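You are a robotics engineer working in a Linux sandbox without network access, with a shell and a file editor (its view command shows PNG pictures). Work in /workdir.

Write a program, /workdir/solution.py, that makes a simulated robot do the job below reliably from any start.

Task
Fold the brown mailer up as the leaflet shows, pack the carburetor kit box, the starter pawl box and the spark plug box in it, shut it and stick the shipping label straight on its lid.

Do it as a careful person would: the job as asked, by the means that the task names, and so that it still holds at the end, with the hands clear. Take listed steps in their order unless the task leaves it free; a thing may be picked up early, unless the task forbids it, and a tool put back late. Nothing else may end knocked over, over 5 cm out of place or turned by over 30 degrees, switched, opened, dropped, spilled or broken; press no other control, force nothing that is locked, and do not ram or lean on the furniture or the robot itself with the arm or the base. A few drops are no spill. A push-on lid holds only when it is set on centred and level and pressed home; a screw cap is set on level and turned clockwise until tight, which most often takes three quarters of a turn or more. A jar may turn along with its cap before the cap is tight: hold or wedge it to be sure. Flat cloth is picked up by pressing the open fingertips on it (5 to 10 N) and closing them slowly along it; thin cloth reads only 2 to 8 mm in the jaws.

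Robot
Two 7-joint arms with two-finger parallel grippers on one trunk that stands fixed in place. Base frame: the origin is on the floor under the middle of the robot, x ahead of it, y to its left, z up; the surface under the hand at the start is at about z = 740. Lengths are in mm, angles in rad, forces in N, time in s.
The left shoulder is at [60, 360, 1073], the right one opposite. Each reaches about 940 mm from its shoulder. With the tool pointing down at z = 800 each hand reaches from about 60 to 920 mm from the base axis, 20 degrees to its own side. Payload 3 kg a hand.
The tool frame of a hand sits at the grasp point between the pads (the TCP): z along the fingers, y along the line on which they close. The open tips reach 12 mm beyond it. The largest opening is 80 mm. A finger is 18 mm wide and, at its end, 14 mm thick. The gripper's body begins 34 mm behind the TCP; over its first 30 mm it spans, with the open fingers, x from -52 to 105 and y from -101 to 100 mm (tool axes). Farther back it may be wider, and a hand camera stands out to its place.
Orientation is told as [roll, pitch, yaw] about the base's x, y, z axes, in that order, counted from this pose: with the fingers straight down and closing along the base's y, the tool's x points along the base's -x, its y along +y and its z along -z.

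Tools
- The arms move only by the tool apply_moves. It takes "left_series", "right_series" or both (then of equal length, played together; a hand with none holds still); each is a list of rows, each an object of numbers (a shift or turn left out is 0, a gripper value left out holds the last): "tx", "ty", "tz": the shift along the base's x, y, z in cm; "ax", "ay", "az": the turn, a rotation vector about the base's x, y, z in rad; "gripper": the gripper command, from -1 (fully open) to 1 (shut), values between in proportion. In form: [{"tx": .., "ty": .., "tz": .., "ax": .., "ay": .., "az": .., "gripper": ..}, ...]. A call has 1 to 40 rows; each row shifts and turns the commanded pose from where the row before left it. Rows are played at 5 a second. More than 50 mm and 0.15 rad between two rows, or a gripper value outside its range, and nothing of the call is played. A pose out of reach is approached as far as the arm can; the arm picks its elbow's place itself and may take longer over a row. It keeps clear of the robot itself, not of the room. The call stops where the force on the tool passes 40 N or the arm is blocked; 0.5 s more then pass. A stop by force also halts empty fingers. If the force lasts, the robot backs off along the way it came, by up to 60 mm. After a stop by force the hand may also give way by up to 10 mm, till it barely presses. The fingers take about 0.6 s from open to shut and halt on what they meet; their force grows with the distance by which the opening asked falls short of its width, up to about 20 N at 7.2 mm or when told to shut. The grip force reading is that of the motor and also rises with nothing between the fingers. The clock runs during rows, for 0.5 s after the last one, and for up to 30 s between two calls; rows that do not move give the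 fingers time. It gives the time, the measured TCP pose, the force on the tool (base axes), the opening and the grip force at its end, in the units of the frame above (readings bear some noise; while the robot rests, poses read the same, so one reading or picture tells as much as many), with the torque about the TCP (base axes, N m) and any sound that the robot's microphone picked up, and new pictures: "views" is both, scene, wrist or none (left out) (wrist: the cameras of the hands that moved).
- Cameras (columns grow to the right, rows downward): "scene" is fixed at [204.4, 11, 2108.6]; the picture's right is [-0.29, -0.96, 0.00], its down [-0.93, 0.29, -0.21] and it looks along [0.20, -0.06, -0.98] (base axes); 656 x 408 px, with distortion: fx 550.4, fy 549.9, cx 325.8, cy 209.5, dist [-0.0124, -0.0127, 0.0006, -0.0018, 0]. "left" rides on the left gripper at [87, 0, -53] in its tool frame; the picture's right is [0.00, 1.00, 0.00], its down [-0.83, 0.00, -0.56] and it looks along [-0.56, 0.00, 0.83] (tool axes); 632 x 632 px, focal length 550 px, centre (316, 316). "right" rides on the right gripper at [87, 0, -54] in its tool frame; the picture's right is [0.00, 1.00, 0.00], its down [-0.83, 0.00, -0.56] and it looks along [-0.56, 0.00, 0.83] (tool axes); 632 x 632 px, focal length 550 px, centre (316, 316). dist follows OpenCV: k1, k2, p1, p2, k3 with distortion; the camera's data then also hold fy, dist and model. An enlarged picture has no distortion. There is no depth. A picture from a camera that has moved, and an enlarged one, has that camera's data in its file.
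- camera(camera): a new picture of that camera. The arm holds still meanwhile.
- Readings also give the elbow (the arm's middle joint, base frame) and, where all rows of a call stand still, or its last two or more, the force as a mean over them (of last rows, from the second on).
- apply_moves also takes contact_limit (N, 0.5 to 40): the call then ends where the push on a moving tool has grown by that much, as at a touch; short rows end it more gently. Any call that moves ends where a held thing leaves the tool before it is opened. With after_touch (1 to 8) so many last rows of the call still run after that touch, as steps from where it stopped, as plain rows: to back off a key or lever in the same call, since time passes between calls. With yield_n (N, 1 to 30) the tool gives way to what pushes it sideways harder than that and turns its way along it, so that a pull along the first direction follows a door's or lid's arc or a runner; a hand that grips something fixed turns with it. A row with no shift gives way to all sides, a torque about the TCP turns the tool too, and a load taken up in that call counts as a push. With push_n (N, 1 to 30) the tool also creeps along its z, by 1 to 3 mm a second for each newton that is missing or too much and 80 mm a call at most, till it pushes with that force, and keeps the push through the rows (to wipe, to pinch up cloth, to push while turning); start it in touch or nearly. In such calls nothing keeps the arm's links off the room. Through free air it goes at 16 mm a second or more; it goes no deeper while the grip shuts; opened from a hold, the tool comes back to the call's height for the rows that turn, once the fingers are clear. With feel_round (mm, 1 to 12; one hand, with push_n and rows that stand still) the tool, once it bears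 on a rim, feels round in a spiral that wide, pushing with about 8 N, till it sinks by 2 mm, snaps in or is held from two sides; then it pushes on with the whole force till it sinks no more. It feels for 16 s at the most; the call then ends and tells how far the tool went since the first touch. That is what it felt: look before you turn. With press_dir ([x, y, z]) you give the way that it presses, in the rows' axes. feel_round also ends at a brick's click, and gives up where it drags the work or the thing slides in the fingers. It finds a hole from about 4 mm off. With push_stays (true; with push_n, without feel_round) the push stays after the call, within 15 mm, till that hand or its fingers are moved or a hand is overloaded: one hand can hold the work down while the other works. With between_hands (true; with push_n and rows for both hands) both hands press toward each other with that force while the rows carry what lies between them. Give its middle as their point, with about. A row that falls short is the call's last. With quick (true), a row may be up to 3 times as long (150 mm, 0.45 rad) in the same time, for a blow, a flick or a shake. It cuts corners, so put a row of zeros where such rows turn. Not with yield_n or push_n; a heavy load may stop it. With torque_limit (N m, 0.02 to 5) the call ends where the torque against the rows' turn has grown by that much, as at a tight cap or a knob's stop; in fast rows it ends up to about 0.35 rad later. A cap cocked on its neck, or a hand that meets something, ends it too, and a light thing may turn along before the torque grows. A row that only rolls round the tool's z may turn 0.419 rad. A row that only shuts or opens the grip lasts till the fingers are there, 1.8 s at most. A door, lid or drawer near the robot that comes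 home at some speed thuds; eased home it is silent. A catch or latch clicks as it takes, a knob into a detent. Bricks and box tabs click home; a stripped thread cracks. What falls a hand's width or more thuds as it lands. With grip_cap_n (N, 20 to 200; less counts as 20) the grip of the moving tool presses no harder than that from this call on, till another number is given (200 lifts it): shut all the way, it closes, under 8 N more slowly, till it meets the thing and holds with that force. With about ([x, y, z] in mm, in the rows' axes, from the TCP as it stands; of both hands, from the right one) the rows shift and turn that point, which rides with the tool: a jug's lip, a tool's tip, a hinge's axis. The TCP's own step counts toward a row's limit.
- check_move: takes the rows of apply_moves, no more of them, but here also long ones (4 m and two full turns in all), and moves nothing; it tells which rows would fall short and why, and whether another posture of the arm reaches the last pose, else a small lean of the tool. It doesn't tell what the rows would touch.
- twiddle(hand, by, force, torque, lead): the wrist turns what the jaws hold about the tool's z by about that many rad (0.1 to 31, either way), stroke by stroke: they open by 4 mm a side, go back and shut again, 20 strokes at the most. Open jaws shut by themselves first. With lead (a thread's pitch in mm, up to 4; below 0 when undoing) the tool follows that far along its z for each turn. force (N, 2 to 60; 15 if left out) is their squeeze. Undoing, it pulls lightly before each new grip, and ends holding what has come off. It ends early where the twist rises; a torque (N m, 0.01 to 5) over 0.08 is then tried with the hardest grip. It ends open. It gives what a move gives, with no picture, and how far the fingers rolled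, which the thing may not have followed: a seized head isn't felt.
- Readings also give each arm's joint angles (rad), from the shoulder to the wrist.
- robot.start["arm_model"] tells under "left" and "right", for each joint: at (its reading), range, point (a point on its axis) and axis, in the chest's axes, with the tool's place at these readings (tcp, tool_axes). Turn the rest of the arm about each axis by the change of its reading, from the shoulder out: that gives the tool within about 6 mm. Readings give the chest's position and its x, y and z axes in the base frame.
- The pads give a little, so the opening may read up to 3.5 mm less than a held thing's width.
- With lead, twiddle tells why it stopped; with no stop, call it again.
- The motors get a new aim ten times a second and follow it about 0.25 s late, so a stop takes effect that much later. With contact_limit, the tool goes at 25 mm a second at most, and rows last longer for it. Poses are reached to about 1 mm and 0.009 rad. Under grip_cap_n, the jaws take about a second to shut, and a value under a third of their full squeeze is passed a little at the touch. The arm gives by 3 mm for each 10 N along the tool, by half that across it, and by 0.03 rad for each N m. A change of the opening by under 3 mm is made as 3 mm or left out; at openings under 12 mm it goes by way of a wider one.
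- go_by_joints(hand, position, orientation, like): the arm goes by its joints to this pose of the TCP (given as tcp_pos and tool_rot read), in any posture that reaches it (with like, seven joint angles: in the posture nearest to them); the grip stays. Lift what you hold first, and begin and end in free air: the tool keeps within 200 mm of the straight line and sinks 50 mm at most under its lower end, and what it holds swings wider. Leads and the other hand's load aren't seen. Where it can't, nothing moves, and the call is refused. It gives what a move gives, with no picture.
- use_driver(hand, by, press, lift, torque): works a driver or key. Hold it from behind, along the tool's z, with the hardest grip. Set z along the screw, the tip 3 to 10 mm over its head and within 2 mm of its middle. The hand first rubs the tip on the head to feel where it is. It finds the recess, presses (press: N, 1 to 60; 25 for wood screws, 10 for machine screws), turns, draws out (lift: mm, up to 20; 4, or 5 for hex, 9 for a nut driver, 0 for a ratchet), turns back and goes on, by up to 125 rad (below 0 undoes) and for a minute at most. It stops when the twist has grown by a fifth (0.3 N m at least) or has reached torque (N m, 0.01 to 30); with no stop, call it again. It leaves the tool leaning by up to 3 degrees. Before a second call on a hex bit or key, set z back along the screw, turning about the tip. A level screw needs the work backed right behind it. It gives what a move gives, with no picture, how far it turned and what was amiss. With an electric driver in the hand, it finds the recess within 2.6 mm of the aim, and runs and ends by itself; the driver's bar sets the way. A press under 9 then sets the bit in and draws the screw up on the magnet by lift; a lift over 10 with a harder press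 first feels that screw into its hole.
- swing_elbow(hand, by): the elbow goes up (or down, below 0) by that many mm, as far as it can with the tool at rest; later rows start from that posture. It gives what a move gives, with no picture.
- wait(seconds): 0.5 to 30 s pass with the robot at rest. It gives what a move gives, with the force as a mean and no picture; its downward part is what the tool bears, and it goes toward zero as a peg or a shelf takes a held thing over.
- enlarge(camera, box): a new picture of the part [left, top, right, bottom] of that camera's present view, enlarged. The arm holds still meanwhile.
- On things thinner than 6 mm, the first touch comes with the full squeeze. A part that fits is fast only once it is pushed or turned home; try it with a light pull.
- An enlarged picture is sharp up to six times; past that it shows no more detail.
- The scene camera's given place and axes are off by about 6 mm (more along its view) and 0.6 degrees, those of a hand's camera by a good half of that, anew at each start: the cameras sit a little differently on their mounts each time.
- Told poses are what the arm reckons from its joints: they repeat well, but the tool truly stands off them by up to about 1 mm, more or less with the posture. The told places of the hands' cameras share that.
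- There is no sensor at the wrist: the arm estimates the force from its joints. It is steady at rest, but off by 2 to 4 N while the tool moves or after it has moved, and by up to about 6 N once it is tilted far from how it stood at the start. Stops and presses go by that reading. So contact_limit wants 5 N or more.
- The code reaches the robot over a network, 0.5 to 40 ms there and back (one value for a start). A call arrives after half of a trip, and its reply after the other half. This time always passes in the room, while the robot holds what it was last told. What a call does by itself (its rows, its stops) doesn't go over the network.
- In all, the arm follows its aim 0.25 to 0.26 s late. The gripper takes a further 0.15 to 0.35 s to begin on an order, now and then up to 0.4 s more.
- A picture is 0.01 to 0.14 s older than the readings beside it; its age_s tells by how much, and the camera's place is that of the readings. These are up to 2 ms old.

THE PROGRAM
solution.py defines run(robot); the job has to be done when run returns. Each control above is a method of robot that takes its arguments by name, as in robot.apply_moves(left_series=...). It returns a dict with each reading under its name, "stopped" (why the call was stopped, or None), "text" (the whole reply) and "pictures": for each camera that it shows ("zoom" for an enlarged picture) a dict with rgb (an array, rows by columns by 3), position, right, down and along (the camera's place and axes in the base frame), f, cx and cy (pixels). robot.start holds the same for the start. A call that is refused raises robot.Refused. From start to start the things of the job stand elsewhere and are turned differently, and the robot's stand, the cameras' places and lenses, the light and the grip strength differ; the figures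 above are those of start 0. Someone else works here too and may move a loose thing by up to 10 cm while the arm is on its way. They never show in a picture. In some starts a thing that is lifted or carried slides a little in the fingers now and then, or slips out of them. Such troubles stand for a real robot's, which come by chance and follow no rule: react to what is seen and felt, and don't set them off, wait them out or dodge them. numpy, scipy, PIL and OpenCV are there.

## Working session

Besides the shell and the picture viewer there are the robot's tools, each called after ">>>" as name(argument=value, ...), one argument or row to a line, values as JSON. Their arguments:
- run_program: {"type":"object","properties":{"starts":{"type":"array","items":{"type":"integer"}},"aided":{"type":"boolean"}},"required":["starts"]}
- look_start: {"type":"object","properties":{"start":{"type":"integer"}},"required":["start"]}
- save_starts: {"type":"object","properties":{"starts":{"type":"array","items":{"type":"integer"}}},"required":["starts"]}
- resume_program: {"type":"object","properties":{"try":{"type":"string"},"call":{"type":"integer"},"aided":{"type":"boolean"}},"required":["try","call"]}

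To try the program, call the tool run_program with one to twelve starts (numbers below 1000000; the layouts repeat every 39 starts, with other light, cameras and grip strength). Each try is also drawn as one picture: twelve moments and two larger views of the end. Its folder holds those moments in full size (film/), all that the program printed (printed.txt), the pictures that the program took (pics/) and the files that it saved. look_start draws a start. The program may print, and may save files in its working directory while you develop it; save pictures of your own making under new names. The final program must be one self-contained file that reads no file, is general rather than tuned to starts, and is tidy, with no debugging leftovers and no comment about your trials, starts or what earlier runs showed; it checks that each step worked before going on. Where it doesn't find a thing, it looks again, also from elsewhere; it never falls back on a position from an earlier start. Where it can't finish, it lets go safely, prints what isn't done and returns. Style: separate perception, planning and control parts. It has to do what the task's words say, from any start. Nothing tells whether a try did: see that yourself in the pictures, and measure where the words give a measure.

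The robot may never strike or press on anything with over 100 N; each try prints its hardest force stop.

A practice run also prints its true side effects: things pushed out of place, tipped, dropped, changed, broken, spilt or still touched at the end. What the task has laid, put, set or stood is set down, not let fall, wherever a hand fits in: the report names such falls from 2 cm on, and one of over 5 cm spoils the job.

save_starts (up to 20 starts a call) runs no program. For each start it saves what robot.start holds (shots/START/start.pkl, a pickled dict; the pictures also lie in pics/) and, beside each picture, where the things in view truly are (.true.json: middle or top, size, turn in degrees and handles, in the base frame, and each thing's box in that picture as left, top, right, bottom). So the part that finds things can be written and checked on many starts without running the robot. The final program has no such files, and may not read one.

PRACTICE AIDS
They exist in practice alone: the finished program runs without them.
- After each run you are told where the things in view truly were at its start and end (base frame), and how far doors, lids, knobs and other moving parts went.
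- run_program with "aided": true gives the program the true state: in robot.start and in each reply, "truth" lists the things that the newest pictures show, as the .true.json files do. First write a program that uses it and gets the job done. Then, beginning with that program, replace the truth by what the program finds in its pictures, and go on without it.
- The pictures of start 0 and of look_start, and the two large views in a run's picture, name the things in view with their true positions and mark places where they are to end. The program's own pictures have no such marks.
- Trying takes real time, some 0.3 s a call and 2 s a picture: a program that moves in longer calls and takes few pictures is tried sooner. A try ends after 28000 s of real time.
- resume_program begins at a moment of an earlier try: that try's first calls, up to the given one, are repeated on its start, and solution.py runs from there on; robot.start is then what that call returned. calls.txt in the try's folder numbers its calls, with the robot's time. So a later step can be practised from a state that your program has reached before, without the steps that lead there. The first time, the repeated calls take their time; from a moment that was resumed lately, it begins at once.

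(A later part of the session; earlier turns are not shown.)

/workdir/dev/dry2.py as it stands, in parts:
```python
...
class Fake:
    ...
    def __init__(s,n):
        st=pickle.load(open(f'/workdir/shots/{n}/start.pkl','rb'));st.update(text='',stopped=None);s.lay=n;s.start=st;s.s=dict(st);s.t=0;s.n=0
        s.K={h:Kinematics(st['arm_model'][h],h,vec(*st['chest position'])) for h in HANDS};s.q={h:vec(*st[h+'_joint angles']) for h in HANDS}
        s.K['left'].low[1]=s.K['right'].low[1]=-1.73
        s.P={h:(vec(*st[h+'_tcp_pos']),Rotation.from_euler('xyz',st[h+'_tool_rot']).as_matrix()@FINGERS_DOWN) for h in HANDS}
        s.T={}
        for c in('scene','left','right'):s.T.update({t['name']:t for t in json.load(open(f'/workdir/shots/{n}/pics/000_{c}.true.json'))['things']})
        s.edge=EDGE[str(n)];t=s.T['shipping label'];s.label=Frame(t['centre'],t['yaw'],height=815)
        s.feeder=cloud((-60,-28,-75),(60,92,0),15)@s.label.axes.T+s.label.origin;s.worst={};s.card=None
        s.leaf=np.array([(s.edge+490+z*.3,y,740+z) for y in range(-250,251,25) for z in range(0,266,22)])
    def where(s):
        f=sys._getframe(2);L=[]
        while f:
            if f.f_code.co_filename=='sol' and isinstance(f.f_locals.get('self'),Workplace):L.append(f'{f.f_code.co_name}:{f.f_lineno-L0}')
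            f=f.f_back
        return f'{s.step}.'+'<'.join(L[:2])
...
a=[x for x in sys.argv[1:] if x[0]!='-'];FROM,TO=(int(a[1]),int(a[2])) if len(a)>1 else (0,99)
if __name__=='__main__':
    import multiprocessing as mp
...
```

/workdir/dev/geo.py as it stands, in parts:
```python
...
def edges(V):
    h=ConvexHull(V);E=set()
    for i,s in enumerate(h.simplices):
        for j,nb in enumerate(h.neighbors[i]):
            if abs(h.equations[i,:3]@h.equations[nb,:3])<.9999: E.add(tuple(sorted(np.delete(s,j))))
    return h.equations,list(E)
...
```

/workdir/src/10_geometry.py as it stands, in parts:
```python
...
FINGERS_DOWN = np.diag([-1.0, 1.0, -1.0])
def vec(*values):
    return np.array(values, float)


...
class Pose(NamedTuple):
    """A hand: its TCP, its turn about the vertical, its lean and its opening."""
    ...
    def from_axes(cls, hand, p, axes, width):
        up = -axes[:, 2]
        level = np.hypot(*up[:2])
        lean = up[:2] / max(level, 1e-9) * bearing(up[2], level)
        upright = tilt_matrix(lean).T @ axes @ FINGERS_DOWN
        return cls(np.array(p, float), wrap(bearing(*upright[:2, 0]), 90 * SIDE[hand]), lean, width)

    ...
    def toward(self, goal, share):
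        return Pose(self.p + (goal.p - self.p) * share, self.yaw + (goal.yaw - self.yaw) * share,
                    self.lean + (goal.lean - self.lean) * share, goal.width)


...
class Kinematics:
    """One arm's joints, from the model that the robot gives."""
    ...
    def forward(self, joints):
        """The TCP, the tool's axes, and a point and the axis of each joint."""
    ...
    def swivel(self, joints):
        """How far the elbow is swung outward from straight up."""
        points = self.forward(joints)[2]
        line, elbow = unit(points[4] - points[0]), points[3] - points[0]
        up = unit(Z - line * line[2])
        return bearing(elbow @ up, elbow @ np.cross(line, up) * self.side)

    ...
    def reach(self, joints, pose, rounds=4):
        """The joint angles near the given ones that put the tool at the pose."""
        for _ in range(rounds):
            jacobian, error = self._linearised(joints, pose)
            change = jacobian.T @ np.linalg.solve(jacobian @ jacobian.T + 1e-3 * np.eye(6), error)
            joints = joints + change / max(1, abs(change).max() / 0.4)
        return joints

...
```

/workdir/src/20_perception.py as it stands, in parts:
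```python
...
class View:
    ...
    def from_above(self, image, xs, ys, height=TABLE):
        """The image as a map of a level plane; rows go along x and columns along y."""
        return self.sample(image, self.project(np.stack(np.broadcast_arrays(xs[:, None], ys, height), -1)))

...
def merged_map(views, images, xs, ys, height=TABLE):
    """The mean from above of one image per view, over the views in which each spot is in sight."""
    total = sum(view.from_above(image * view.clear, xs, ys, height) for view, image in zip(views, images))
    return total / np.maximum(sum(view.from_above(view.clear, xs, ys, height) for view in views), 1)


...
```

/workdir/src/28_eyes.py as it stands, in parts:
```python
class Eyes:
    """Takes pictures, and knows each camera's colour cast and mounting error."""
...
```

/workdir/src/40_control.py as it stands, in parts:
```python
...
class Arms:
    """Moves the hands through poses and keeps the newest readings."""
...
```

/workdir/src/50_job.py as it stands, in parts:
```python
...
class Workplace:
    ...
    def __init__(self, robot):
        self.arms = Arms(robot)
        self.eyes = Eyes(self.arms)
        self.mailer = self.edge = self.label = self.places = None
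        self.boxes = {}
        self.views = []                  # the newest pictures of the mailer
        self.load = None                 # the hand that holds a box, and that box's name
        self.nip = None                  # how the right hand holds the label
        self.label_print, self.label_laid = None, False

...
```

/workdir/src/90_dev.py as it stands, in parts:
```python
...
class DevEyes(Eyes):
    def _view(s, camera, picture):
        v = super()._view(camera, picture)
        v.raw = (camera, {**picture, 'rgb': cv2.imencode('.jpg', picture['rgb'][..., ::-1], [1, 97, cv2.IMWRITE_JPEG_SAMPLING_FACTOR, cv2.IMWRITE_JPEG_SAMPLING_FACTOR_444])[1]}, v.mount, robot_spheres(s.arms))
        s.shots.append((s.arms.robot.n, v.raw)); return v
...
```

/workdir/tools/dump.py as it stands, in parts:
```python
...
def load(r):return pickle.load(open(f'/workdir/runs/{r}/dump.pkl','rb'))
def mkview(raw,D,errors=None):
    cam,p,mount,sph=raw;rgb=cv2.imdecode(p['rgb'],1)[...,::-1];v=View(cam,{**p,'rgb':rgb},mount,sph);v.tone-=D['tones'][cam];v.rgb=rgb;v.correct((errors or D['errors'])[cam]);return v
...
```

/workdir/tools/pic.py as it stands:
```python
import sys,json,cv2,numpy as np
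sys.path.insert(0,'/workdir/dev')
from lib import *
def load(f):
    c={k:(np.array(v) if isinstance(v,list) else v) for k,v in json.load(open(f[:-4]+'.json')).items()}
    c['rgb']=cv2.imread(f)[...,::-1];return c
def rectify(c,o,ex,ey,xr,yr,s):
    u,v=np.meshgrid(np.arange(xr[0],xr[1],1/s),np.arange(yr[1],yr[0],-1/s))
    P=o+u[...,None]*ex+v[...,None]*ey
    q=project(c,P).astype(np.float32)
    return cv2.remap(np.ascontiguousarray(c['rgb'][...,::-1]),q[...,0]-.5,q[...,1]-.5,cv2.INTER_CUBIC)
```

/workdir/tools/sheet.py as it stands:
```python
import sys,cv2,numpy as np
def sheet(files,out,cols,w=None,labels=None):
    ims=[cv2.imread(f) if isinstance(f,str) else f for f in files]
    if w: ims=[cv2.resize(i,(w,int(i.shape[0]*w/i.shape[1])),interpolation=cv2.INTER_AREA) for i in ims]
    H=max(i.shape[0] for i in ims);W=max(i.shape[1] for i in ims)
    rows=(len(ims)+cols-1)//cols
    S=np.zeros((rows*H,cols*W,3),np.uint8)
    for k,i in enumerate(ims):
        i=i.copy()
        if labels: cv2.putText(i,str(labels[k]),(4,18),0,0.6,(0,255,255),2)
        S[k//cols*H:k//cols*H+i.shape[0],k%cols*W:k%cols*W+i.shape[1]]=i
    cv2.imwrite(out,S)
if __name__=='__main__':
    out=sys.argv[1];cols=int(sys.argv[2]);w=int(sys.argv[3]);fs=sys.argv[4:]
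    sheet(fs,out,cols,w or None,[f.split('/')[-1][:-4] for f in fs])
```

```bash
cd /workdir; cat tools/edge.py tools/dump.py tools/edges.json; python3 - <<'E'
import json,glob,pickle,numpy as np
E=json.load(open('tools/edges.json'))
for s in range(39):
    T={}
    for f in glob.glob(f'shots/{s}/pics/*.true.json'):
        d=json.load(open(f)); T.update({t['name']:t for t in d['things']})
    st=pickle.load(open(f'shots/{s}/start.pkl','rb'))
    L=T.get('leaflet'); print(s,E[str(s)],L and (L['centre'],L['yaw']),'mailer',T['brown mailer']['centre'][:2],'maxbox y',max(T[k]['centre'][1] for k in T if k.endswith('box')),'lt',st['left_tcp_pos'],st['left_elbow'])
E
```

```text
import sys;sys.path.insert(0,'/workdir/tools')
from pic import *
from sheet import sheet
def edge(c):
    xs=np.arange(200,470,1.5);ys=np.arange(-560,561,4.);best=[]
    rgb=np.log(cv2.GaussianBlur(c['rgb'].astype(np.float32),(0,0),.6)+8)
    for slope in np.linspace(-.02,.02,9):
        P=np.stack(np.broadcast_arrays(xs[:,None]+slope*ys,ys,740.),-1);q=project(c,P).astype(np.float32)-.5
        I=cv2.remap(rgb,q[...,0],q[...,1],cv2.INTER_LINEAR,borderValue=(np.nan,)*3)
        d=np.nan_to_num(np.clip(I[4:]-I[:-4],-.06,.06));far=np.roll(I,-8,0)[2:-2];grey=np.nan_to_num(np.ptp(far,axis=2),nan=9)<.3
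        d=cv2.blur(d*grey[...,None],(25,1));s=np.linalg.norm(d,axis=2).mean(1);best.append(s)
    S=np.array(best);i,j=np.unravel_index(S.argmax(),S.shape);s=S.max(0);s2=np.where(abs(xs[2:-2]-xs[2+j])>15,s,0)
    return xs[2+j],S[i,j],xs[2+s2.argmax()],s2.max(),np.median(s)
E={};ims=[]
for n in range(39):
    c=load(f'/workdir/shots/{n}/pics/000_scene.png');e=edge(c);E[n]=e[0]
    T={t['name']:t for t in json.load(open(f'/workdir/shots/{n}/pics/000_scene.true.json'))['things']}
    l=T.get('shipping label',{});m=T.get('brown mailer',{})
    print(n,'edge %.0f %.3f | %.0f %.3f | %.3f'%e,'label',l.get('centre'),l.get('yaw'),'mailer',m.get('centre'),m.get('yaw'))
    im=rectify(c,A(0,0,740),-Y,X,(-600,600),(190,470),.33)
    for a in(0,380):cv2.line(im,(a,int((470-e[0])*.33)),(a+16,int((470-e[0])*.33)),(0,0,255),1)
    ims.append(im)
sheet(ims,'/workdir/v/a.png',4,None,list(range(39)));json.dump(E,open('/workdir/tools/edges.json','w'))
import sys,pickle,glob,json;sys.path.insert(0,'/workdir');sys.path.insert(0,'/workdir/tools')
exec(''.join(open(f).read() for f in sorted(glob.glob('/workdir/src/[1-5]*.py'))+['/workdir/src/90_dev.py']).replace('def run(','def run_('))
from sheet import sheet
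def load(r):return pickle.load(open(f'/workdir/runs/{r}/dump.pkl','rb'))
def mkview(raw,D,errors=None):
    cam,p,mount,sph=raw;rgb=cv2.imdecode(p['rgb'],1)[...,::-1];v=View(cam,{**p,'rgb':rgb},mount,sph);v.tone-=D['tones'][cam];v.rgb=rgb;v.correct((errors or D['errors'])[cam]);return v
def overlay(v,*ms,w=None):
    im=np.ascontiguousarray(v.rgb[...,::-1]*(.6+.4*v.clear[...,None])).astype(np.uint8)
    for m,c in zip(ms,((0,255,0),(0,0,255),(255,0,0))):
        for P in (m.polygons().values() if m else []):
            if v.depth(P).min()>10:cv2.polylines(im,[np.round(v.project(P)*16).astype(np.int32)],True,c,1,cv2.LINE_AA,4)
    return cv2.resize(im,None,fx=w/max(im.shape),fy=w/max(im.shape),interpolation=cv2.INTER_AREA) if w else im
{"0": 293.0, "1": 344.0, "2": 297.5, "3": 402.5, "4": 401, "5": 338.0, "6": 348.5, "7": 403, "8": 402.5, "9": 351.5, "10": 342.5, "11": 392.0, "12": 302.0, "13": 411.5, "14": 257.0, "15": 403, "16": 287.0, "17": 302.0, "18": 350.0, "19": 383.0, "20": 294.5, "21": 318.5, "22": 352, "23": 293.0, "24": 339.5, "25": 399.5, "26": 402.5, "27": 300.5, "28": 249, "29": 336.5, "30": 303.5, "31": 263.0, "32": 302.0, "33": 305, "34": 413.0, "35": 450, "36": 359.0, "37": 399.5, "38": 350.0}0 293.0 None mailer [442.0, -40.0] maxbox y 313.0 lt [503.3, 215.7, 1043.1] [72.1, 349.0, 1399.2]
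1 344.0 None mailer [687.0, -22.0] maxbox y 439.0 lt [584.1, 297.9, 986.0] [156.1, 349.1, 1384.9]
2 297.5 None mailer [526.0, -13.0] maxbox y 339.0 lt [519.0, 289.8, 1022.6] [80.9, 353.1, 1399.0]
3 402.5 None mailer [554.0, -52.0] maxbox y 364.0 lt [636.1, 286.0, 1010.3] [191.0, 345.0, 1372.0]
4 401 None mailer [527.0, -19.0] maxbox y 413.0 lt [318.8, 690.1, 1022.6] [47.1, 342.0, 1399.0]
5 338.0 None mailer [611.0, -67.0] maxbox y 233.0 lt [460.1, 230.1, 1066.7] [16.0, 353.0, 1396.0]
6 348.5 None mailer [579.0, -132.0] maxbox y 338.0 lt [607.8, 214.9, 1066.1] [159.0, 336.1, 1383.1]
7 403 None mailer [558.0, 72.0] maxbox y 345.0 lt [559.1, 345.2, 1050.3] [104.1, 359.1, 1397.0]
8 402.5 None mailer [558.0, -87.0] maxbox y 312.0 lt [589.8, 324.4, 1059.4] [130.0, 355.0, 1391.9]
9 351.5 None mailer [519.0, -101.0] maxbox y 283.0 lt [533.4, 200.0, 1034.4] [107.1, 341.0, 1396.0]
10 342.5 None mailer [557.0, -47.0] maxbox y 320.0 lt [522.0, 297.3, 1025.4] [81.9, 353.1, 1398.9]
11 392.0 None mailer [588.0, -44.0] maxbox y 310.0 lt [586.7, 321.0, 999.4] [151.0, 353.2, 1387.0]
12 302.0 None mailer [460.0, -23.0] maxbox y 301.0 lt [600.9, 250.0, 1022.0] [160.9, 341.1, 1383.0]
13 411.5 None mailer [557.0, -17.0] maxbox y 419.0 lt [452.9, 307.6, 1012.8] [16.7, 356.9, 1397.0]
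14 257.0 None mailer [474.0, -78.0] maxbox y 418.0 lt [508.7, 209.8, 1026.3] [86.0, 345.9, 1398.0]
15 403 None mailer [524.0, -38.0] maxbox y 339.0 lt [497.8, 288.3, 1005.2] [69.0, 351.8, 1398.9]
16 287.0 None mailer [519.0, 3.0] maxbox y 413.0 lt [557.9, 373.3, 1026.3] [111.9, 361.0, 1395.1]
17 302.0 None mailer [450.0, 6.0] maxbox y 330.0 lt [520.3, 270.5, 1034.1] [80.0, 350.2, 1398.9]
18 350.0 None mailer [537.0, -107.0] maxbox y 342.0 lt [548.5, 258.5, 1047.0] [102.9, 346.8, 1396.0]
19 383.0 None mailer [637.0, 59.0] maxbox y 338.0 lt [452.6, 348.0, 1017.5] [12.0, 362.1, 1395.9]
20 294.5 None mailer [434.0, 145.0] maxbox y 422.0 lt [475.8, 487.7, 1041.9] [46.1, 352.9, 1398.9]
21 318.5 ([897.0, -156.0, 873.0], -89.0) mailer [423.0, -77.0] maxbox y 315.0 lt [610.1, 318.9, 1070.2] [147.1, 354.0, 1387.8]
22 352 None mailer [530.0, -169.0] maxbox y 322.0 lt [588.5, 283.0, 1022.5] [145.8, 348.1, 1388.1]
23 293.0 None mailer [491.0, 164.0] maxbox y 458.0 lt [418.3, 300.0, 992.1] [-7.9, 359.1, 1392.9]
24 339.5 None mailer [501.0, -9.0] maxbox y 355.0 lt [440.7, 318.6, 987.4] [17.9, 354.8, 1396.8]
25 399.5 None mailer [660.0, -82.0] maxbox y 298.0 lt [595.6, 314.8, 1011.8] [154.0, 352.0, 1385.9]
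26 402.5 None mailer [639.0, -15.0] maxbox y 325.0 lt [587.9, 319.5, 1062.8] [128.1, 354.1, 1392.1]
27 300.5 None mailer [517.0, 25.0] maxbox y 450.0 lt [545.6, 389.5, 993.3] [117.0, 364.0, 1394.9]
28 249 None mailer [409.0, -90.0] maxbox y 254.0 lt [553.7, 208.7, 990.4] [141.3, 335.0, 1388.1]
29 336.5 None mailer [511.0, -1.0] maxbox y 421.0 lt [481.4, 227.5, 1017.3] [58.8, 348.2, 1399.0]
30 303.5 None mailer [447.0, 84.0] maxbox y 430.0 lt [415.6, 375.9, 982.4] [-8.0, 348.9, 1392.1]
31 263.0 None mailer [376.0, 17.0] maxbox y 348.0 lt [533.9, 311.6, 1072.6] [73.9, 352.0, 1399.0]
32 302.0 None mailer [478.0, -109.0] maxbox y 364.0 lt [566.2, 221.8, 1022.5] [136.0, 339.0, 1389.9]
33 305 None mailer [414.0, 19.0] maxbox y 443.0 lt [490.8, 321.3, 994.8] [65.0, 354.2, 1400.1]
34 413.0 None mailer [599.0, -60.0] maxbox y 426.0 lt [449.7, 247.0, 1079.7] [-4.0, 354.0, 1393.1]
35 450 None mailer [560.0, -1.0] maxbox y 381.0 lt [575.1, 383.8, 1003.5] [139.2, 363.9, 1389.9]
36 359.0 None mailer [578.0, -88.0] maxbox y 289.0 lt [503.3, 233.1, 1016.3] [79.2, 347.9, 1399.1]
37 399.5 None mailer [569.0, 15.0] maxbox y 336.0 lt [491.8, 310.2, 1036.8] [46.1, 356.1, 1399.1]
38 350.0 None mailer [481.0, -133.0] maxbox y 228.0 lt [496.5, 138.8, 1009.0] [105.0, 333.9, 1394.8]
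```

```bash
cd /workdir; cat > /tmp/wall.py <<'E'
import sys;sys.path.insert(0,'/workdir/tools')
from dump import *
E=json.load(open('/workdir/tools/edges.json'))
class R:
    def __init__(s,n): s.start=pickle.load(open(f'/workdir/shots/{n}/start.pkl','rb'))
def views0(n):
    r=R(n);a=Arms(r);e=Eyes(a);V=[]
    for c in('scene','left','right'):
        v=e._view(c,r.start['pictures'][c]);v.rgb=r.start['pictures'][c]['rgb'];V.append(v)
    return V
if __name__=='__main__':
  ims=[]
  for n in range(39):
    V=views0(n);xs=np.arange(1100,200,-4.);ys=np.arange(1000,-1000,-4.)
    im=np.ascontiguousarray(V[0].from_above(V[0].rgb,xs,ys)[...,::-1])
    for y in range(500,1000,100):
        c=int((1000-y)/4);cv2.line(im,(c,0),(c,12),(0,0,255),1);cv2.line(im,(c,212),(c,225),(0,0,255),1)
    for y in range(-900,-500,100):
        c=int((1000-y)/4);cv2.line(im,(c,0),(c,12),(0,0,255),1);cv2.line(im,(c,212),(c,225),(0,0,255),1)
    cv2.putText(im,str(n),(240,215),0,.8,(0,0,255),2);ims.append(im)
  ims.append(ims[0]*0)
  for k in range(2):cv2.imwrite(f'/workdir/v/sheet{k}.png',np.vstack([np.hstack(ims[k*20+r*4:k*20+r*4+4]) for r in range(5)]))
E
python3 /tmp/wall.py
```

```text
(no output)
```

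View /workdir/v/sheet0.png

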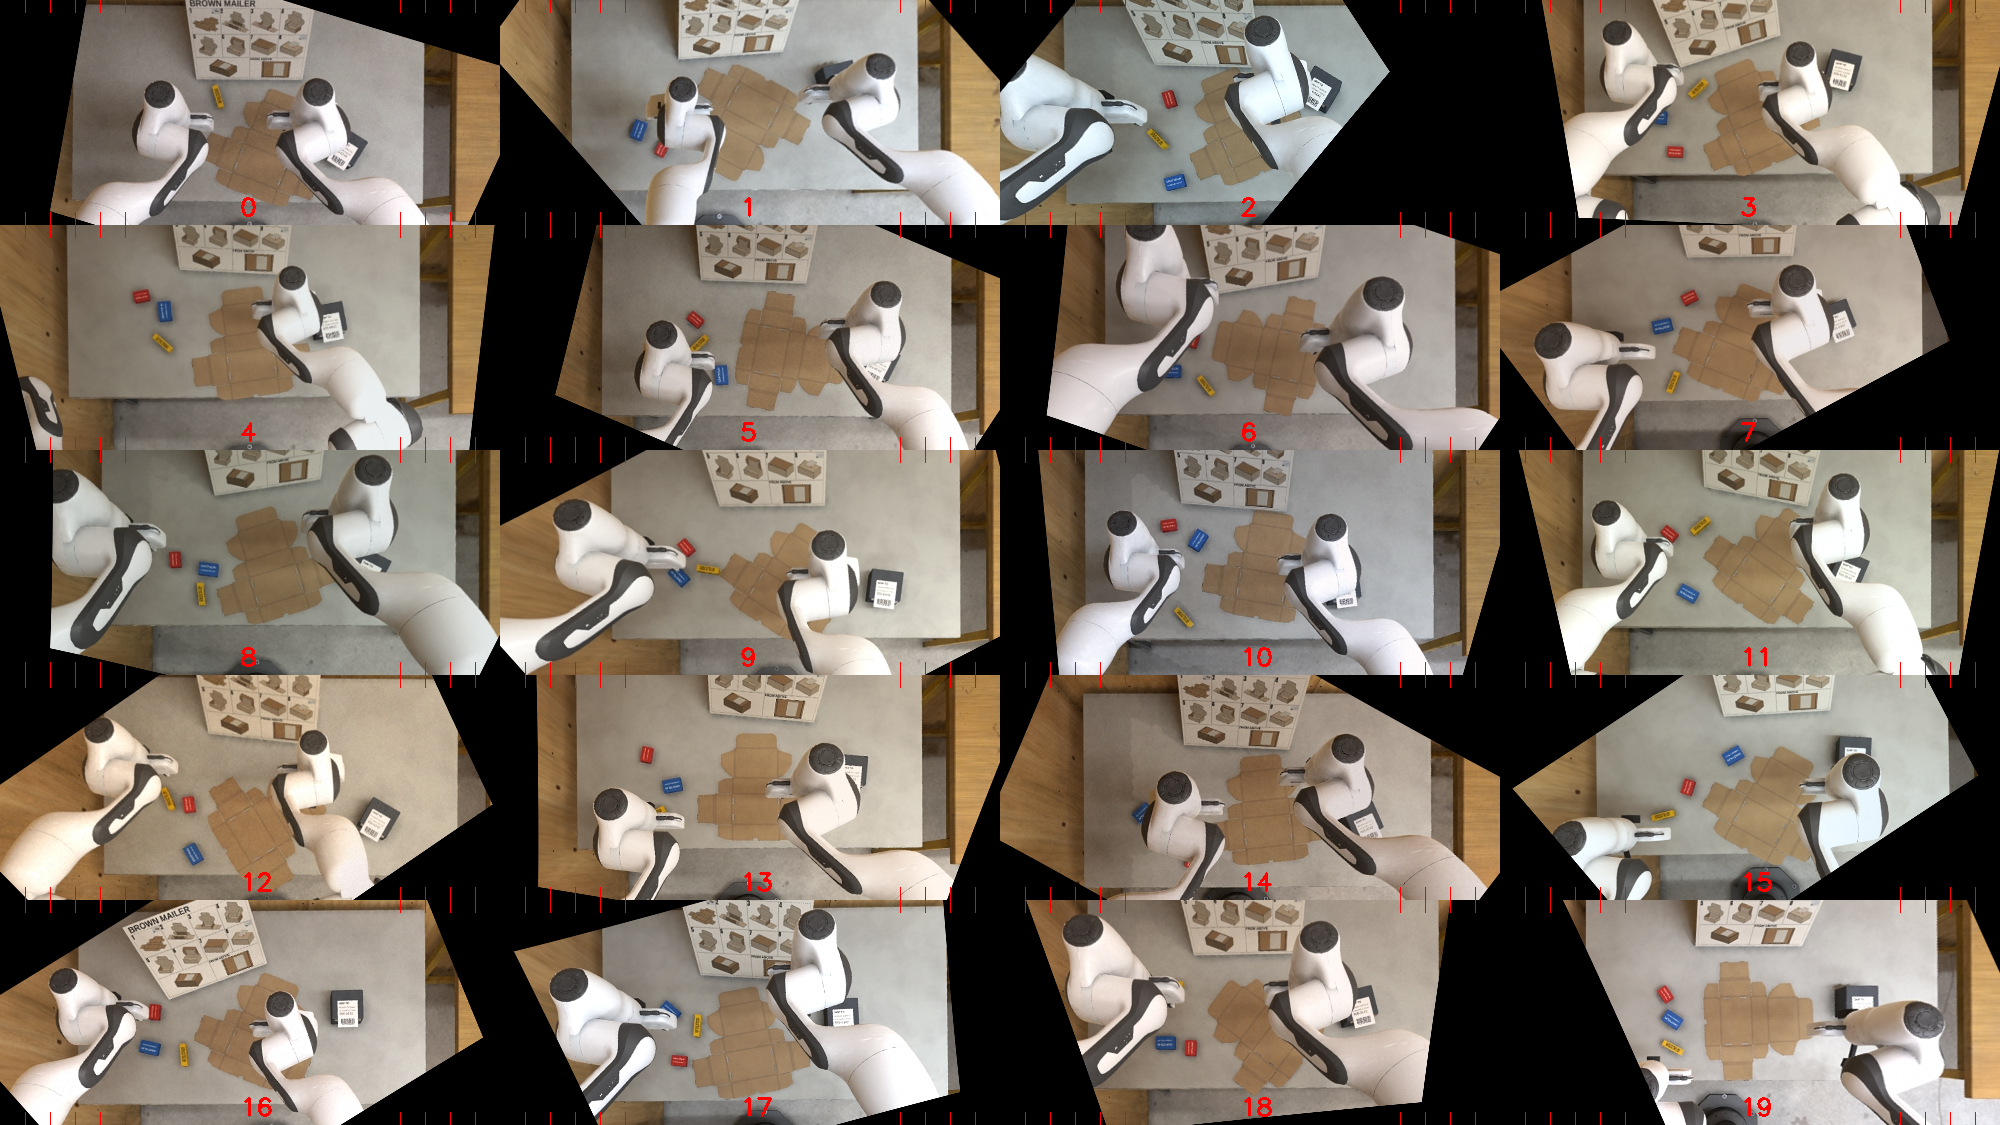

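View /workdir/v/sheet1.png

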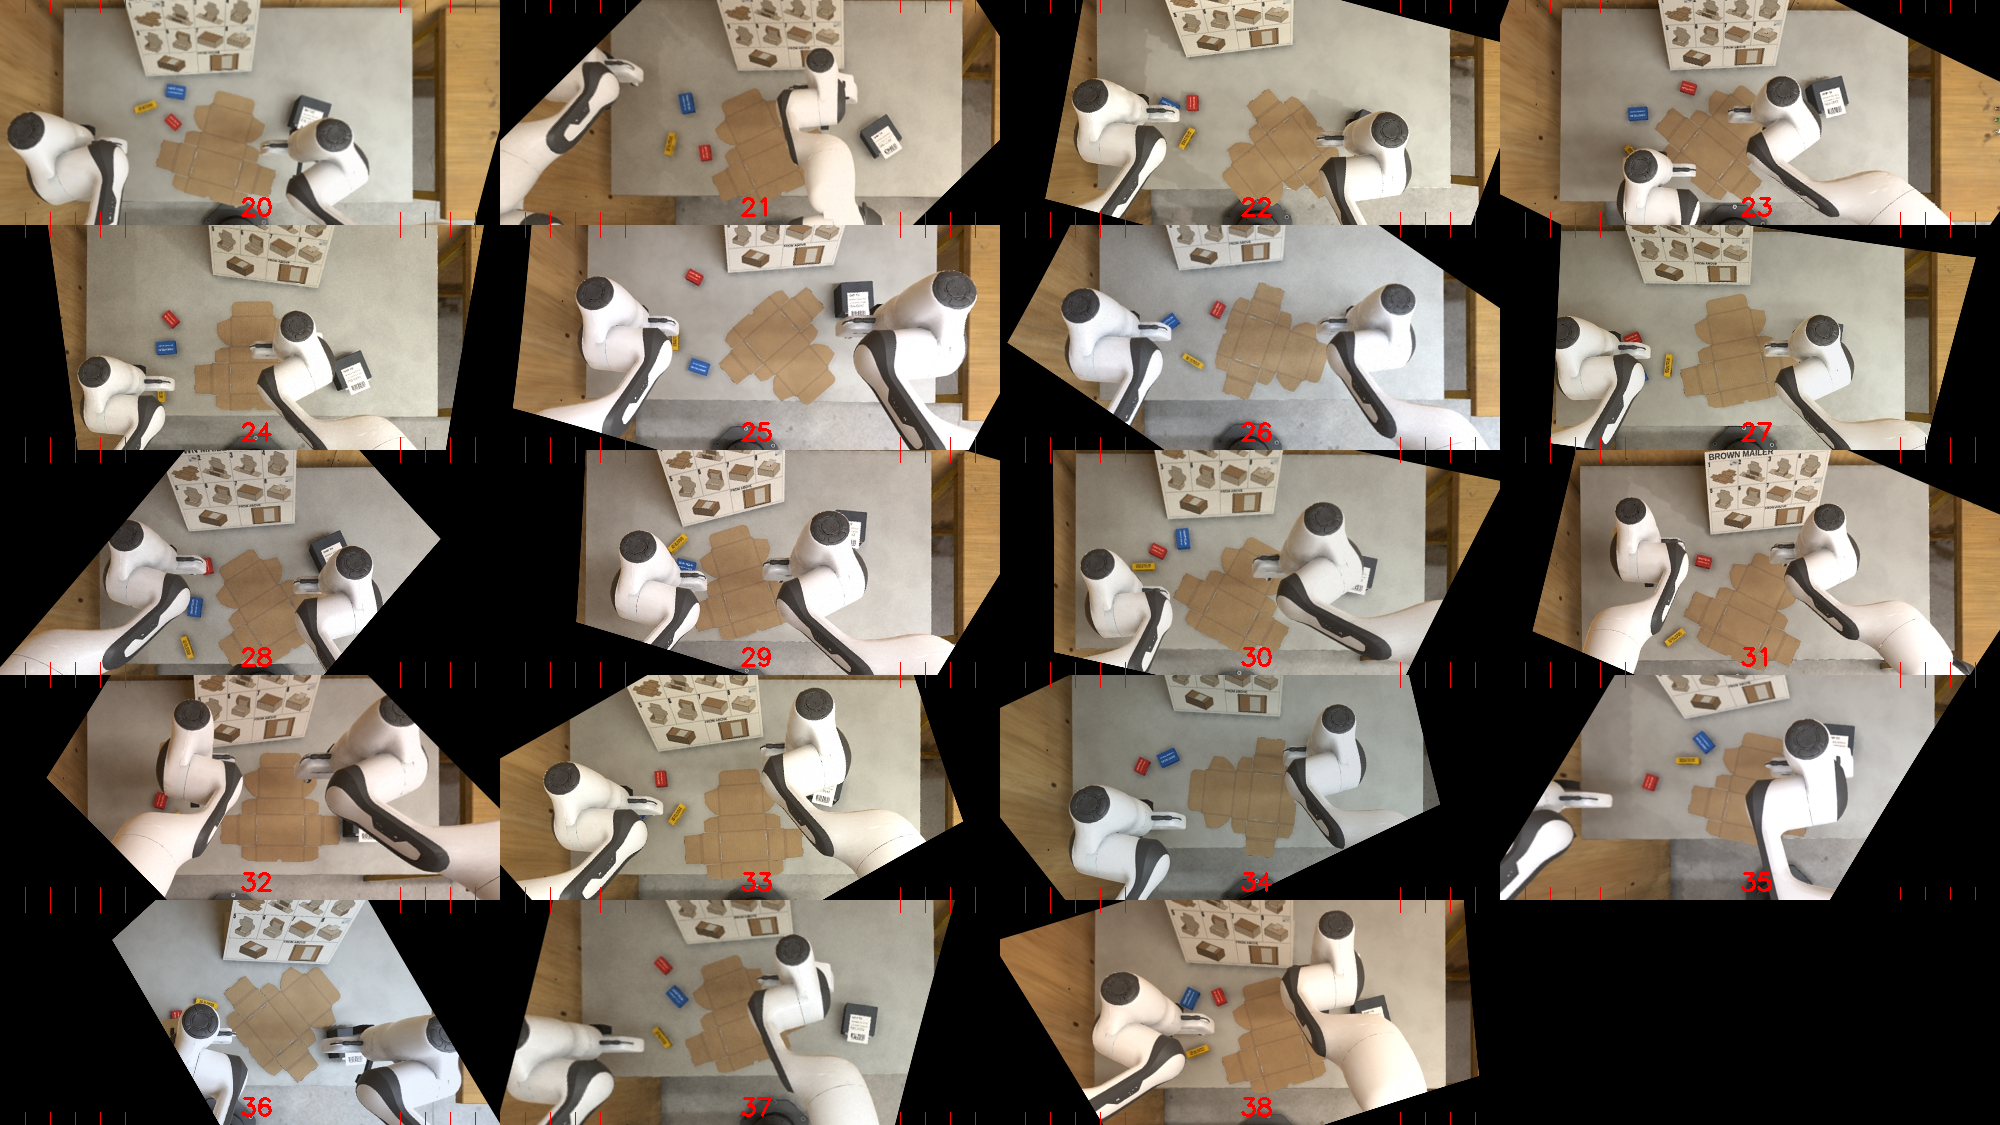

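```bash
cd /workdir; cat > /tmp/drift.py <<'E'
import sys;sys.path.insert(0,'/workdir/tools')
from dump import *
import collections
A=collections.defaultdict(list)
for r in ('077_start39','077_start49','077_start50','077_start76','077_start40'):
    D=load(r);st=pickle.load(open(f'/workdir/shots/{int(r.split("start")[1])%39}/start.pkl','rb'))
    K=Kinematics(st['arm_model']['left'],'left',vec(*st['chest position']))
    T=[t for t in D['trace'] if 'left_elbow' in t]
    def P(t):return Pose.from_axes('left',t['left_tcp_pos'],Rotation.from_euler('xyz',t['left_tool_rot']).as_matrix()@FINGERS_DOWN,0)
    q=None
    for a,b in zip(T,T[1:]):
        if b['call']!='apply_moves':
            if b['call']=='go_by_joints' and 'left' in b['hands']:q=None
            continue
        if 'left' not in b['hands']:continue
        if q is None:q=vec(*a['left_joint angles']);y0=a['left_elbow'][1]
        for s in np.linspace(0,1,12)[1:]:q=K.reach(q,P(a).toward(P(b),s),2)
        e=K.forward(q)[2][3]
        A['<'.join(b['at'][:2])].append((b['left_elbow'][1]-y0,b['left_elbow'][1]-e[1],b['left_elbow'][1],K.swivel(vec(*b['left_joint angles']))))
for k,v in A.items():
    v=np.array(v)
    if abs(v[:,:2]).max()>10:print(k,len(v),'drift',v[:,0].min().round(),v[:,0].max().round(),'vs DLS',v[:,1].min().round(),v[:,1].max().round(),'y',v[:,2].max(),'sw',v[:,3].min().round(),v[:,3].max().round())
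print(st['arm_model']['left'])
E
python3 /tmp/drift.py
```

```text
pick_box:1972<park_box:1989 9 drift -16.0 3.0 vs DLS -2.0 0.0 y 557.0 sw 40.0 46.0
pick_box:1973<park_box:1989 9 drift -13.0 5.0 vs DLS -3.0 1.0 y 559.1 sw 41.0 46.0
pick_box:1974<park_box:1989 9 drift -13.0 5.0 vs DLS -3.0 1.0 y 559.1 sw 41.0 46.0
pick_box:1977<park_box:1989 9 drift -11.0 2.0 vs DLS -3.0 1.0 y 556.1 sw 40.0 46.0
set_down:1804<set_on_table:1814 9 drift -6.0 18.0 vs DLS -4.0 0.0 y 627.1 sw 41.0 44.0
set_down:1810<set_on_table:1814 9 drift -18.0 -2.0 vs DLS -6.0 1.0 y 591.1 sw 40.0 43.0
park_box:1988<place_blank:1907 5 drift -17.0 -5.0 vs DLS -5.0 1.0 y 592.1 sw 40.0 43.0
find_box_again:1947<pick_box:1968 3 drift 0.0 13.0 vs DLS -0.0 1.0 y 589.1 sw 37.0 45.0
stroke:1921<place_blank:1911 5 drift -15.0 -0.0 vs DLS -1.0 1.0 y 585.9 sw 40.0 45.0
stroke:1926<place_blank:1911 12 drift -31.0 -14.0 vs DLS -3.0 -0.0 y 541.9 sw 42.0 45.0
stroke:1929<place_blank:1911 13 drift -33.0 82.0 vs DLS -6.0 1.0 y 543.9 sw 32.0 54.0
stroke:1931<place_blank:1911 12 drift -16.0 85.0 vs DLS -6.0 1.0 y 562.8 sw 29.0 53.0
press:1760<fold_front_wall:2014 5 drift -20.0 -15.0 vs DLS -1.0 0.0 y 469.0 sw 45.0 46.0
press:1761<fold_front_wall:2014 10 drift -24.0 -18.0 vs DLS -2.0 0.0 y 466.2 sw 45.0 46.0
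raise_lid:2040 5 drift -49.0 -26.0 vs DLS 0.0 2.0 y 494.1 sw 47.0 48.0
raise_lid:2044 5 drift -10.0 11.0 vs DLS 1.0 2.0 y 528.9 sw 52.0 54.0
raise_lid:2049 5 drift -29.0 2.0 vs DLS 5.0 8.0 y 500.8 sw 40.0 44.0
raise_lid:2051 5 drift -173.0 -144.0 vs DLS 1.0 4.0 y 369.9 sw 38.0 42.0
fold_back_wall:2065 5 drift -180.0 -152.0 vs DLS 0.0 4.0 y 377.0 sw 37.0 42.0
fold_back_wall:2066 10 drift -93.0 -60.0 vs DLS 6.0 12.0 y 449.0 sw 40.0 43.0
fold_back_wall:2069 5 drift -149.0 -119.0 vs DLS -0.0 7.0 y 408.1 sw 37.0 40.0
fold_back_wall:2072 5 drift -38.0 2.0 vs DLS 5.0 10.0 y 492.0 sw 31.0 32.0
press:1760<fold_ear:2087 5 drift -35.0 2.0 vs DLS -3.0 -0.0 y 594.9 sw 39.0 42.0
press:1761<fold_ear:2087 10 drift -39.0 2.0 vs DLS -4.0 -0.0 y 595.0 sw 39.0 41.0
pinch:1768<fold_ear:2089 5 drift -28.0 -25.0 vs DLS -3.0 -0.0 y 529.1 sw 33.0 40.0
pinch:1769<fold_ear:2089 5 drift -28.0 -25.0 vs DLS -3.0 -0.0 y 529.9 sw 34.0 40.0
fold_ear:2090 5 drift -29.0 -26.0 vs DLS -4.0 -1.0 y 528.9 sw 33.0 40.0
fold_ear:2091 10 drift -112.0 -19.0 vs DLS -3.0 8.0 y 609.0 sw 17.0 51.0
fold_ear:2092 10 drift -362.0 -87.0 vs DLS -10.0 20.0 y 438.0 sw -2.0 26.0
fold_ear:2094 10 drift -312.0 -52.0 vs DLS -10.0 22.0 y 473.1 sw 4.0 25.0
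fold_ear:2096 10 drift -290.0 -70.0 vs DLS -7.0 14.0 y 448.8 sw 5.0 22.0
raise_side:2108<roll_side:2157 10 drift -30.0 37.0 vs DLS -4.0 1.0 y 610.1 sw 38.0 43.0
raise_side:2112<roll_side:2157 10 drift -35.0 2.0 vs DLS -5.0 1.0 y 606.9 sw 33.0 42.0
raise_side:2114<roll_side:2157 5 drift -52.0 -15.0 vs DLS -3.0 2.0 y 590.0 sw 39.0 41.0
roll_side:2159 5 drift -38.0 -5.0 vs DLS -1.0 1.0 y 599.9 sw 38.0 41.0
roll_side:2163 5 drift -127.0 -51.0 vs DLS -4.0 -2.0 y 554.1 sw 36.0 40.0
roll_side:2167 5 drift -206.0 -159.0 vs DLS -12.0 -8.0 y 446.1 sw 22.0 29.0
lock_side:2131<roll_side:2168 7 drift -239.0 -193.0 vs DLS -10.0 -7.0 y 412.0 sw 19.0 26.0
lock_side:2133<roll_side:2168 7 drift -209.0 -158.0 vs DLS -13.0 -7.0 y 446.8 sw 22.0 28.0
lock_side:2139<roll_side:2168 5 drift -210.0 -159.0 vs DLS -14.0 -7.0 y 446.0 sw 22.0 28.0
lock_side:2140<roll_side:2168 5 drift -210.0 -159.0 vs DLS -14.0 -7.0 y 445.9 sw 22.0 28.0
lock_side:2141<roll_side:2168 5 drift -177.0 -143.0 vs DLS -21.0 -3.0 y 446.1 sw 13.0 23.0
pinch:1768<roll_side:2155 5 drift -29.0 -22.0 vs DLS -3.0 3.0 y 529.9 sw 34.0 39.0
pinch:1769<roll_side:2155 5 drift -29.0 -21.0 vs DLS -3.0 3.0 y 530.9 sw 34.0 39.0
pick_box:1972<pack:1994 16 drift -9.0 24.0 vs DLS -3.0 3.0 y 613.9 sw 40.0 46.0
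pick_box:1973<pack:1994 16 drift -15.0 32.0 vs DLS -3.0 1.0 y 621.9 sw 41.0 46.0
pick_box:1974<pack:1994 16 drift -14.0 32.0 vs DLS -3.0 1.0 y 621.9 sw 41.0 46.0
set_down:1804<pack:1998 15 drift -30.0 -19.0 vs DLS -3.0 1.0 y 410.9 sw 42.0 48.0
fold_wing:2204 5 drift -201.0 -188.0 vs DLS -7.0 0.0 y 341.9 sw 11.0 15.0
fold_wing:2206 5 drift -121.0 -97.0 vs DLS -5.0 33.0 y 427.0 sw 19.0 26.0
fold_wing:2208 5 drift -9.0 -4.0 vs DLS -2.0 17.0 y 533.0 sw 30.0 34.0
release_flap:2193<fold_wing:2210 5 drift 54.0 66.0 vs DLS -2.0 -1.0 y 462.9 sw 32.0 33.0
pinch_flap:2185<fold_flap:2226 5 drift 14.0 21.0 vs DLS -2.0 -1.0 y 350.0 sw 36.0 39.0
pinch_flap:2186<fold_flap:2226 5 drift 14.0 21.0 vs DLS -2.0 -1.0 y 350.0 sw 36.0 39.0
fold_flap:2228 5 drift -27.0 -7.0 vs DLS 1.0 3.0 y 313.0 sw 13.0 15.0
fold_flap:2231 5 drift -6.0 22.0 vs DLS 0.0 2.0 y 330.0 sw 9.0 14.0
fold_flap:2233 5 drift -24.0 20.0 vs DLS -0.0 1.0 y 318.1 sw -0.0 9.0
tuck_in:2241<shut_lid:2258 5 drift -24.0 20.0 vs DLS 0.0 1.0 y 318.1 sw -0.0 9.0
tuck_in:2244<shut_lid:2258 5 drift 33.0 50.0 vs DLS -2.0 1.0 y 389.0 sw 33.0 36.0
tuck_in:2246<shut_lid:2258 5 drift -42.0 -12.0 vs DLS 1.0 3.0 y 312.0 sw 10.0 11.0
tuck_in:2250<shut_lid:2258 5 drift -20.0 12.0 vs DLS 0.0 4.0 y 332.1 sw 14.0 15.0
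shut_lid:2261 5 drift -0.0 31.0 vs DLS -0.0 7.0 y 358.1 sw 20.0 21.0
shut_lid:2262 5 drift -2.0 28.0 vs DLS -1.0 7.0 y 355.9 sw 20.0 21.0
shut_lid:2263 5 drift 14.0 39.0 vs DLS -2.0 9.0 y 371.0 sw 15.0 17.0
press_label:2341 30 drift -1.0 19.0 vs DLS -5.0 -2.0 y 390.0 sw 41.0 43.0
press_label:2342 30 drift -1.0 18.0 vs DLS -5.0 -2.0 y 390.0 sw 41.0 43.0
press_label:2343 5 drift 24.0 32.0 vs DLS -6.0 -5.0 y 407.0 sw 39.0 39.0
draw_box:1962<pick_box:1970 1 drift 13.0 13.0 vs DLS 0.0 0.0 y 503.1 sw 37.0 37.0
{'at': [0.09372, 0.04608, 0.02426, 2.24711, -0.00175, 0.84771, 0.11833], 'range': [[-2.86234, 2.86234], [-1.72788, 1.72788], [-2.86234, 2.86234], [0.10472, 3.03687], [-2.86234, 2.86234], [-0.57596, 3.12414], [-3.64774, 2.07694]], 'point': [[60.0, 360.0, 0.0], [60.0, 360.0, 0.0], [74.5, 358.6, 315.7], [156.3, 348.9, 311.9], [496.5, 308.3, 119.9], [496.5, 308.3, 119.9], [584.0, 297.9, 13.0]], 'axis': [[0.0, 0.0, -1.0], [0.0936, 0.9956, 0.0], [-0.0458, 0.0043, -0.9989], [0.1178, 0.993, -0.0011], [-0.745, 0.0891, 0.6611], [0.1189, 0.9929, 0.0002], [-0.0007, -0.0001, 1.0]], 'slides': [False, False, False, False, False, False, False], 'tcp': [584.1, 297.9, -87.0], 'tool_axes': [[-1.0, 0.001, -0.0007], [0.001, 1.0, 0.0001], [0.0007, 0.0001, -1.0]]}
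```

```bash
cd /workdir; cat > /tmp/end.py <<'E'
import sys;sys.path.insert(0,'/workdir/tools');sys.path.insert(0,'/tmp')
from dump import *
from wall import views0
def table_end(views):
    xs,ys=np.arange(480,960,8.0),np.arange(400,900,4.0)
    grey=merged_map(views,[np.where(v.tone[...,0]-v.tone[...,2]<0.3,1,-1).astype(np.float32) for v in views],xs,ys).mean(0)
    return ys[np.argmax(np.cumsum(grey-0.03))],grey
for n in range(39):
    V=views0(n);print(n,table_end(V)[0],table_end(V[:1])[0],end=' | ')
print()
for r in sorted(glob.glob('/workdir/runs/07[137]_*')):
    r=r.split('/')[-1];D=load(r)
    if len(D['shots'])<12:continue
    V=[mkview(s[1],D) for s in D['shots'][:12]]
    print(r,int(r.split('start')[1])%39,table_end(V)[0],[table_end([v for v in V if v.camera==c])[0] for c in('scene','left')],max(t['left_elbow'][1] for t in D['trace'] if 'left_elbow' in t))
E
python3 /tmp/end.py
```

```text
0 708.0 708.0 | 1 712.0 712.0 | 2 712.0 712.0 | 3 664.0 664.0 | 4 724.0 728.0 | 5 592.0 592.0 | 6 532.0 400.0 | 7 712.0 712.0 | 8 608.0 528.0 | 9 508.0 508.0 | 10 660.0 660.0 | 11 668.0 452.0 | 12 532.0 452.0 | 13 692.0 692.0 | 14 664.0 664.0 | 15 616.0 616.0 | 16 676.0 676.0 | 17 592.0 592.0 | 18 556.0 464.0 | 19 656.0 656.0 | 20 748.0 744.0 | 21 556.0 556.0 | 22 612.0 612.0 | 23 756.0 756.0 | 24 652.0 652.0 | 25 588.0 468.0 | 26 604.0 576.0 | 27 768.0 768.0 | 28 460.0 428.0 | 29 656.0 656.0 | 30 696.0 696.0 | 31 676.0 676.0 | 32 648.0 648.0 | 33 720.0 720.0 | 34 712.0 712.0 | 35 676.0 676.0 | 36 548.0 548.0 | 37 676.0 676.0 | 38 620.0 620.0 | 
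071_start14 14 652.0 [np.float64(652.0), np.float64(452.0)] 621.1
071_start19 19 652.0 [np.float64(652.0), np.float64(452.0)] 628.9
071_start2 2 708.0 [np.float64(708.0), np.float64(452.0)] 625.0
071_start20 20 752.0 [np.float64(752.0), np.float64(452.0)] 637.1
071_start23 23 752.0 [np.float64(752.0), np.float64(452.0)] 643.0
071_start24 24 652.0 [np.float64(652.0), np.float64(448.0)] 628.1
071_start25 25 652.0 [np.float64(652.0), np.float64(448.0)] 607.0
071_start27 27 752.0 [np.float64(752.0), np.float64(452.0)] 631.2
071_start32 32 652.0 [np.float64(652.0), np.float64(452.0)] 619.0
071_start34 34 704.0 [np.float64(704.0), np.float64(444.0)] 605.9
071_start35 35 660.0 [np.float64(660.0), np.float64(460.0)] 624.0
071_start7 7 704.0 [np.float64(704.0), np.float64(448.0)] 610.0
073_start14 14 652.0 [np.float64(652.0), np.float64(452.0)] 621.9
073_start25 25 652.0 [np.float64(652.0), np.float64(448.0)] 601.9
073_start32 32 652.0 [np.float64(652.0), np.float64(452.0)] 623.0
073_start7 7 704.0 [np.float64(704.0), np.float64(448.0)] 609.1
077_start39 0 672.0 [np.float64(672.0), np.float64(456.0)] 629.2
077_start40 1 700.0 [np.float64(700.0), np.float64(452.0)] 628.0
077_start44 5 604.0 [np.float64(604.0), np.float64(456.0)] 598.9
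077_start49 10 652.0 [np.float64(652.0), np.float64(452.0)] 628.0
077_start50 11 620.0 [np.float64(620.0), np.float64(452.0)] 614.1
077_start55 16 700.0 [np.float64(700.0), np.float64(456.0)] 624.0
077_start67 28 604.0 [np.float64(604.0), np.float64(452.0)] 594.0
077_start70 31 652.0 [np.float64(652.0), np.float64(456.0)] 593.1
077_start76 37 652.0 [np.float64(652.0), np.float64(452.0)] 616.0
077_start77 38 604.0 [np.float64(604.0), np.float64(448.0)] 599.3
```

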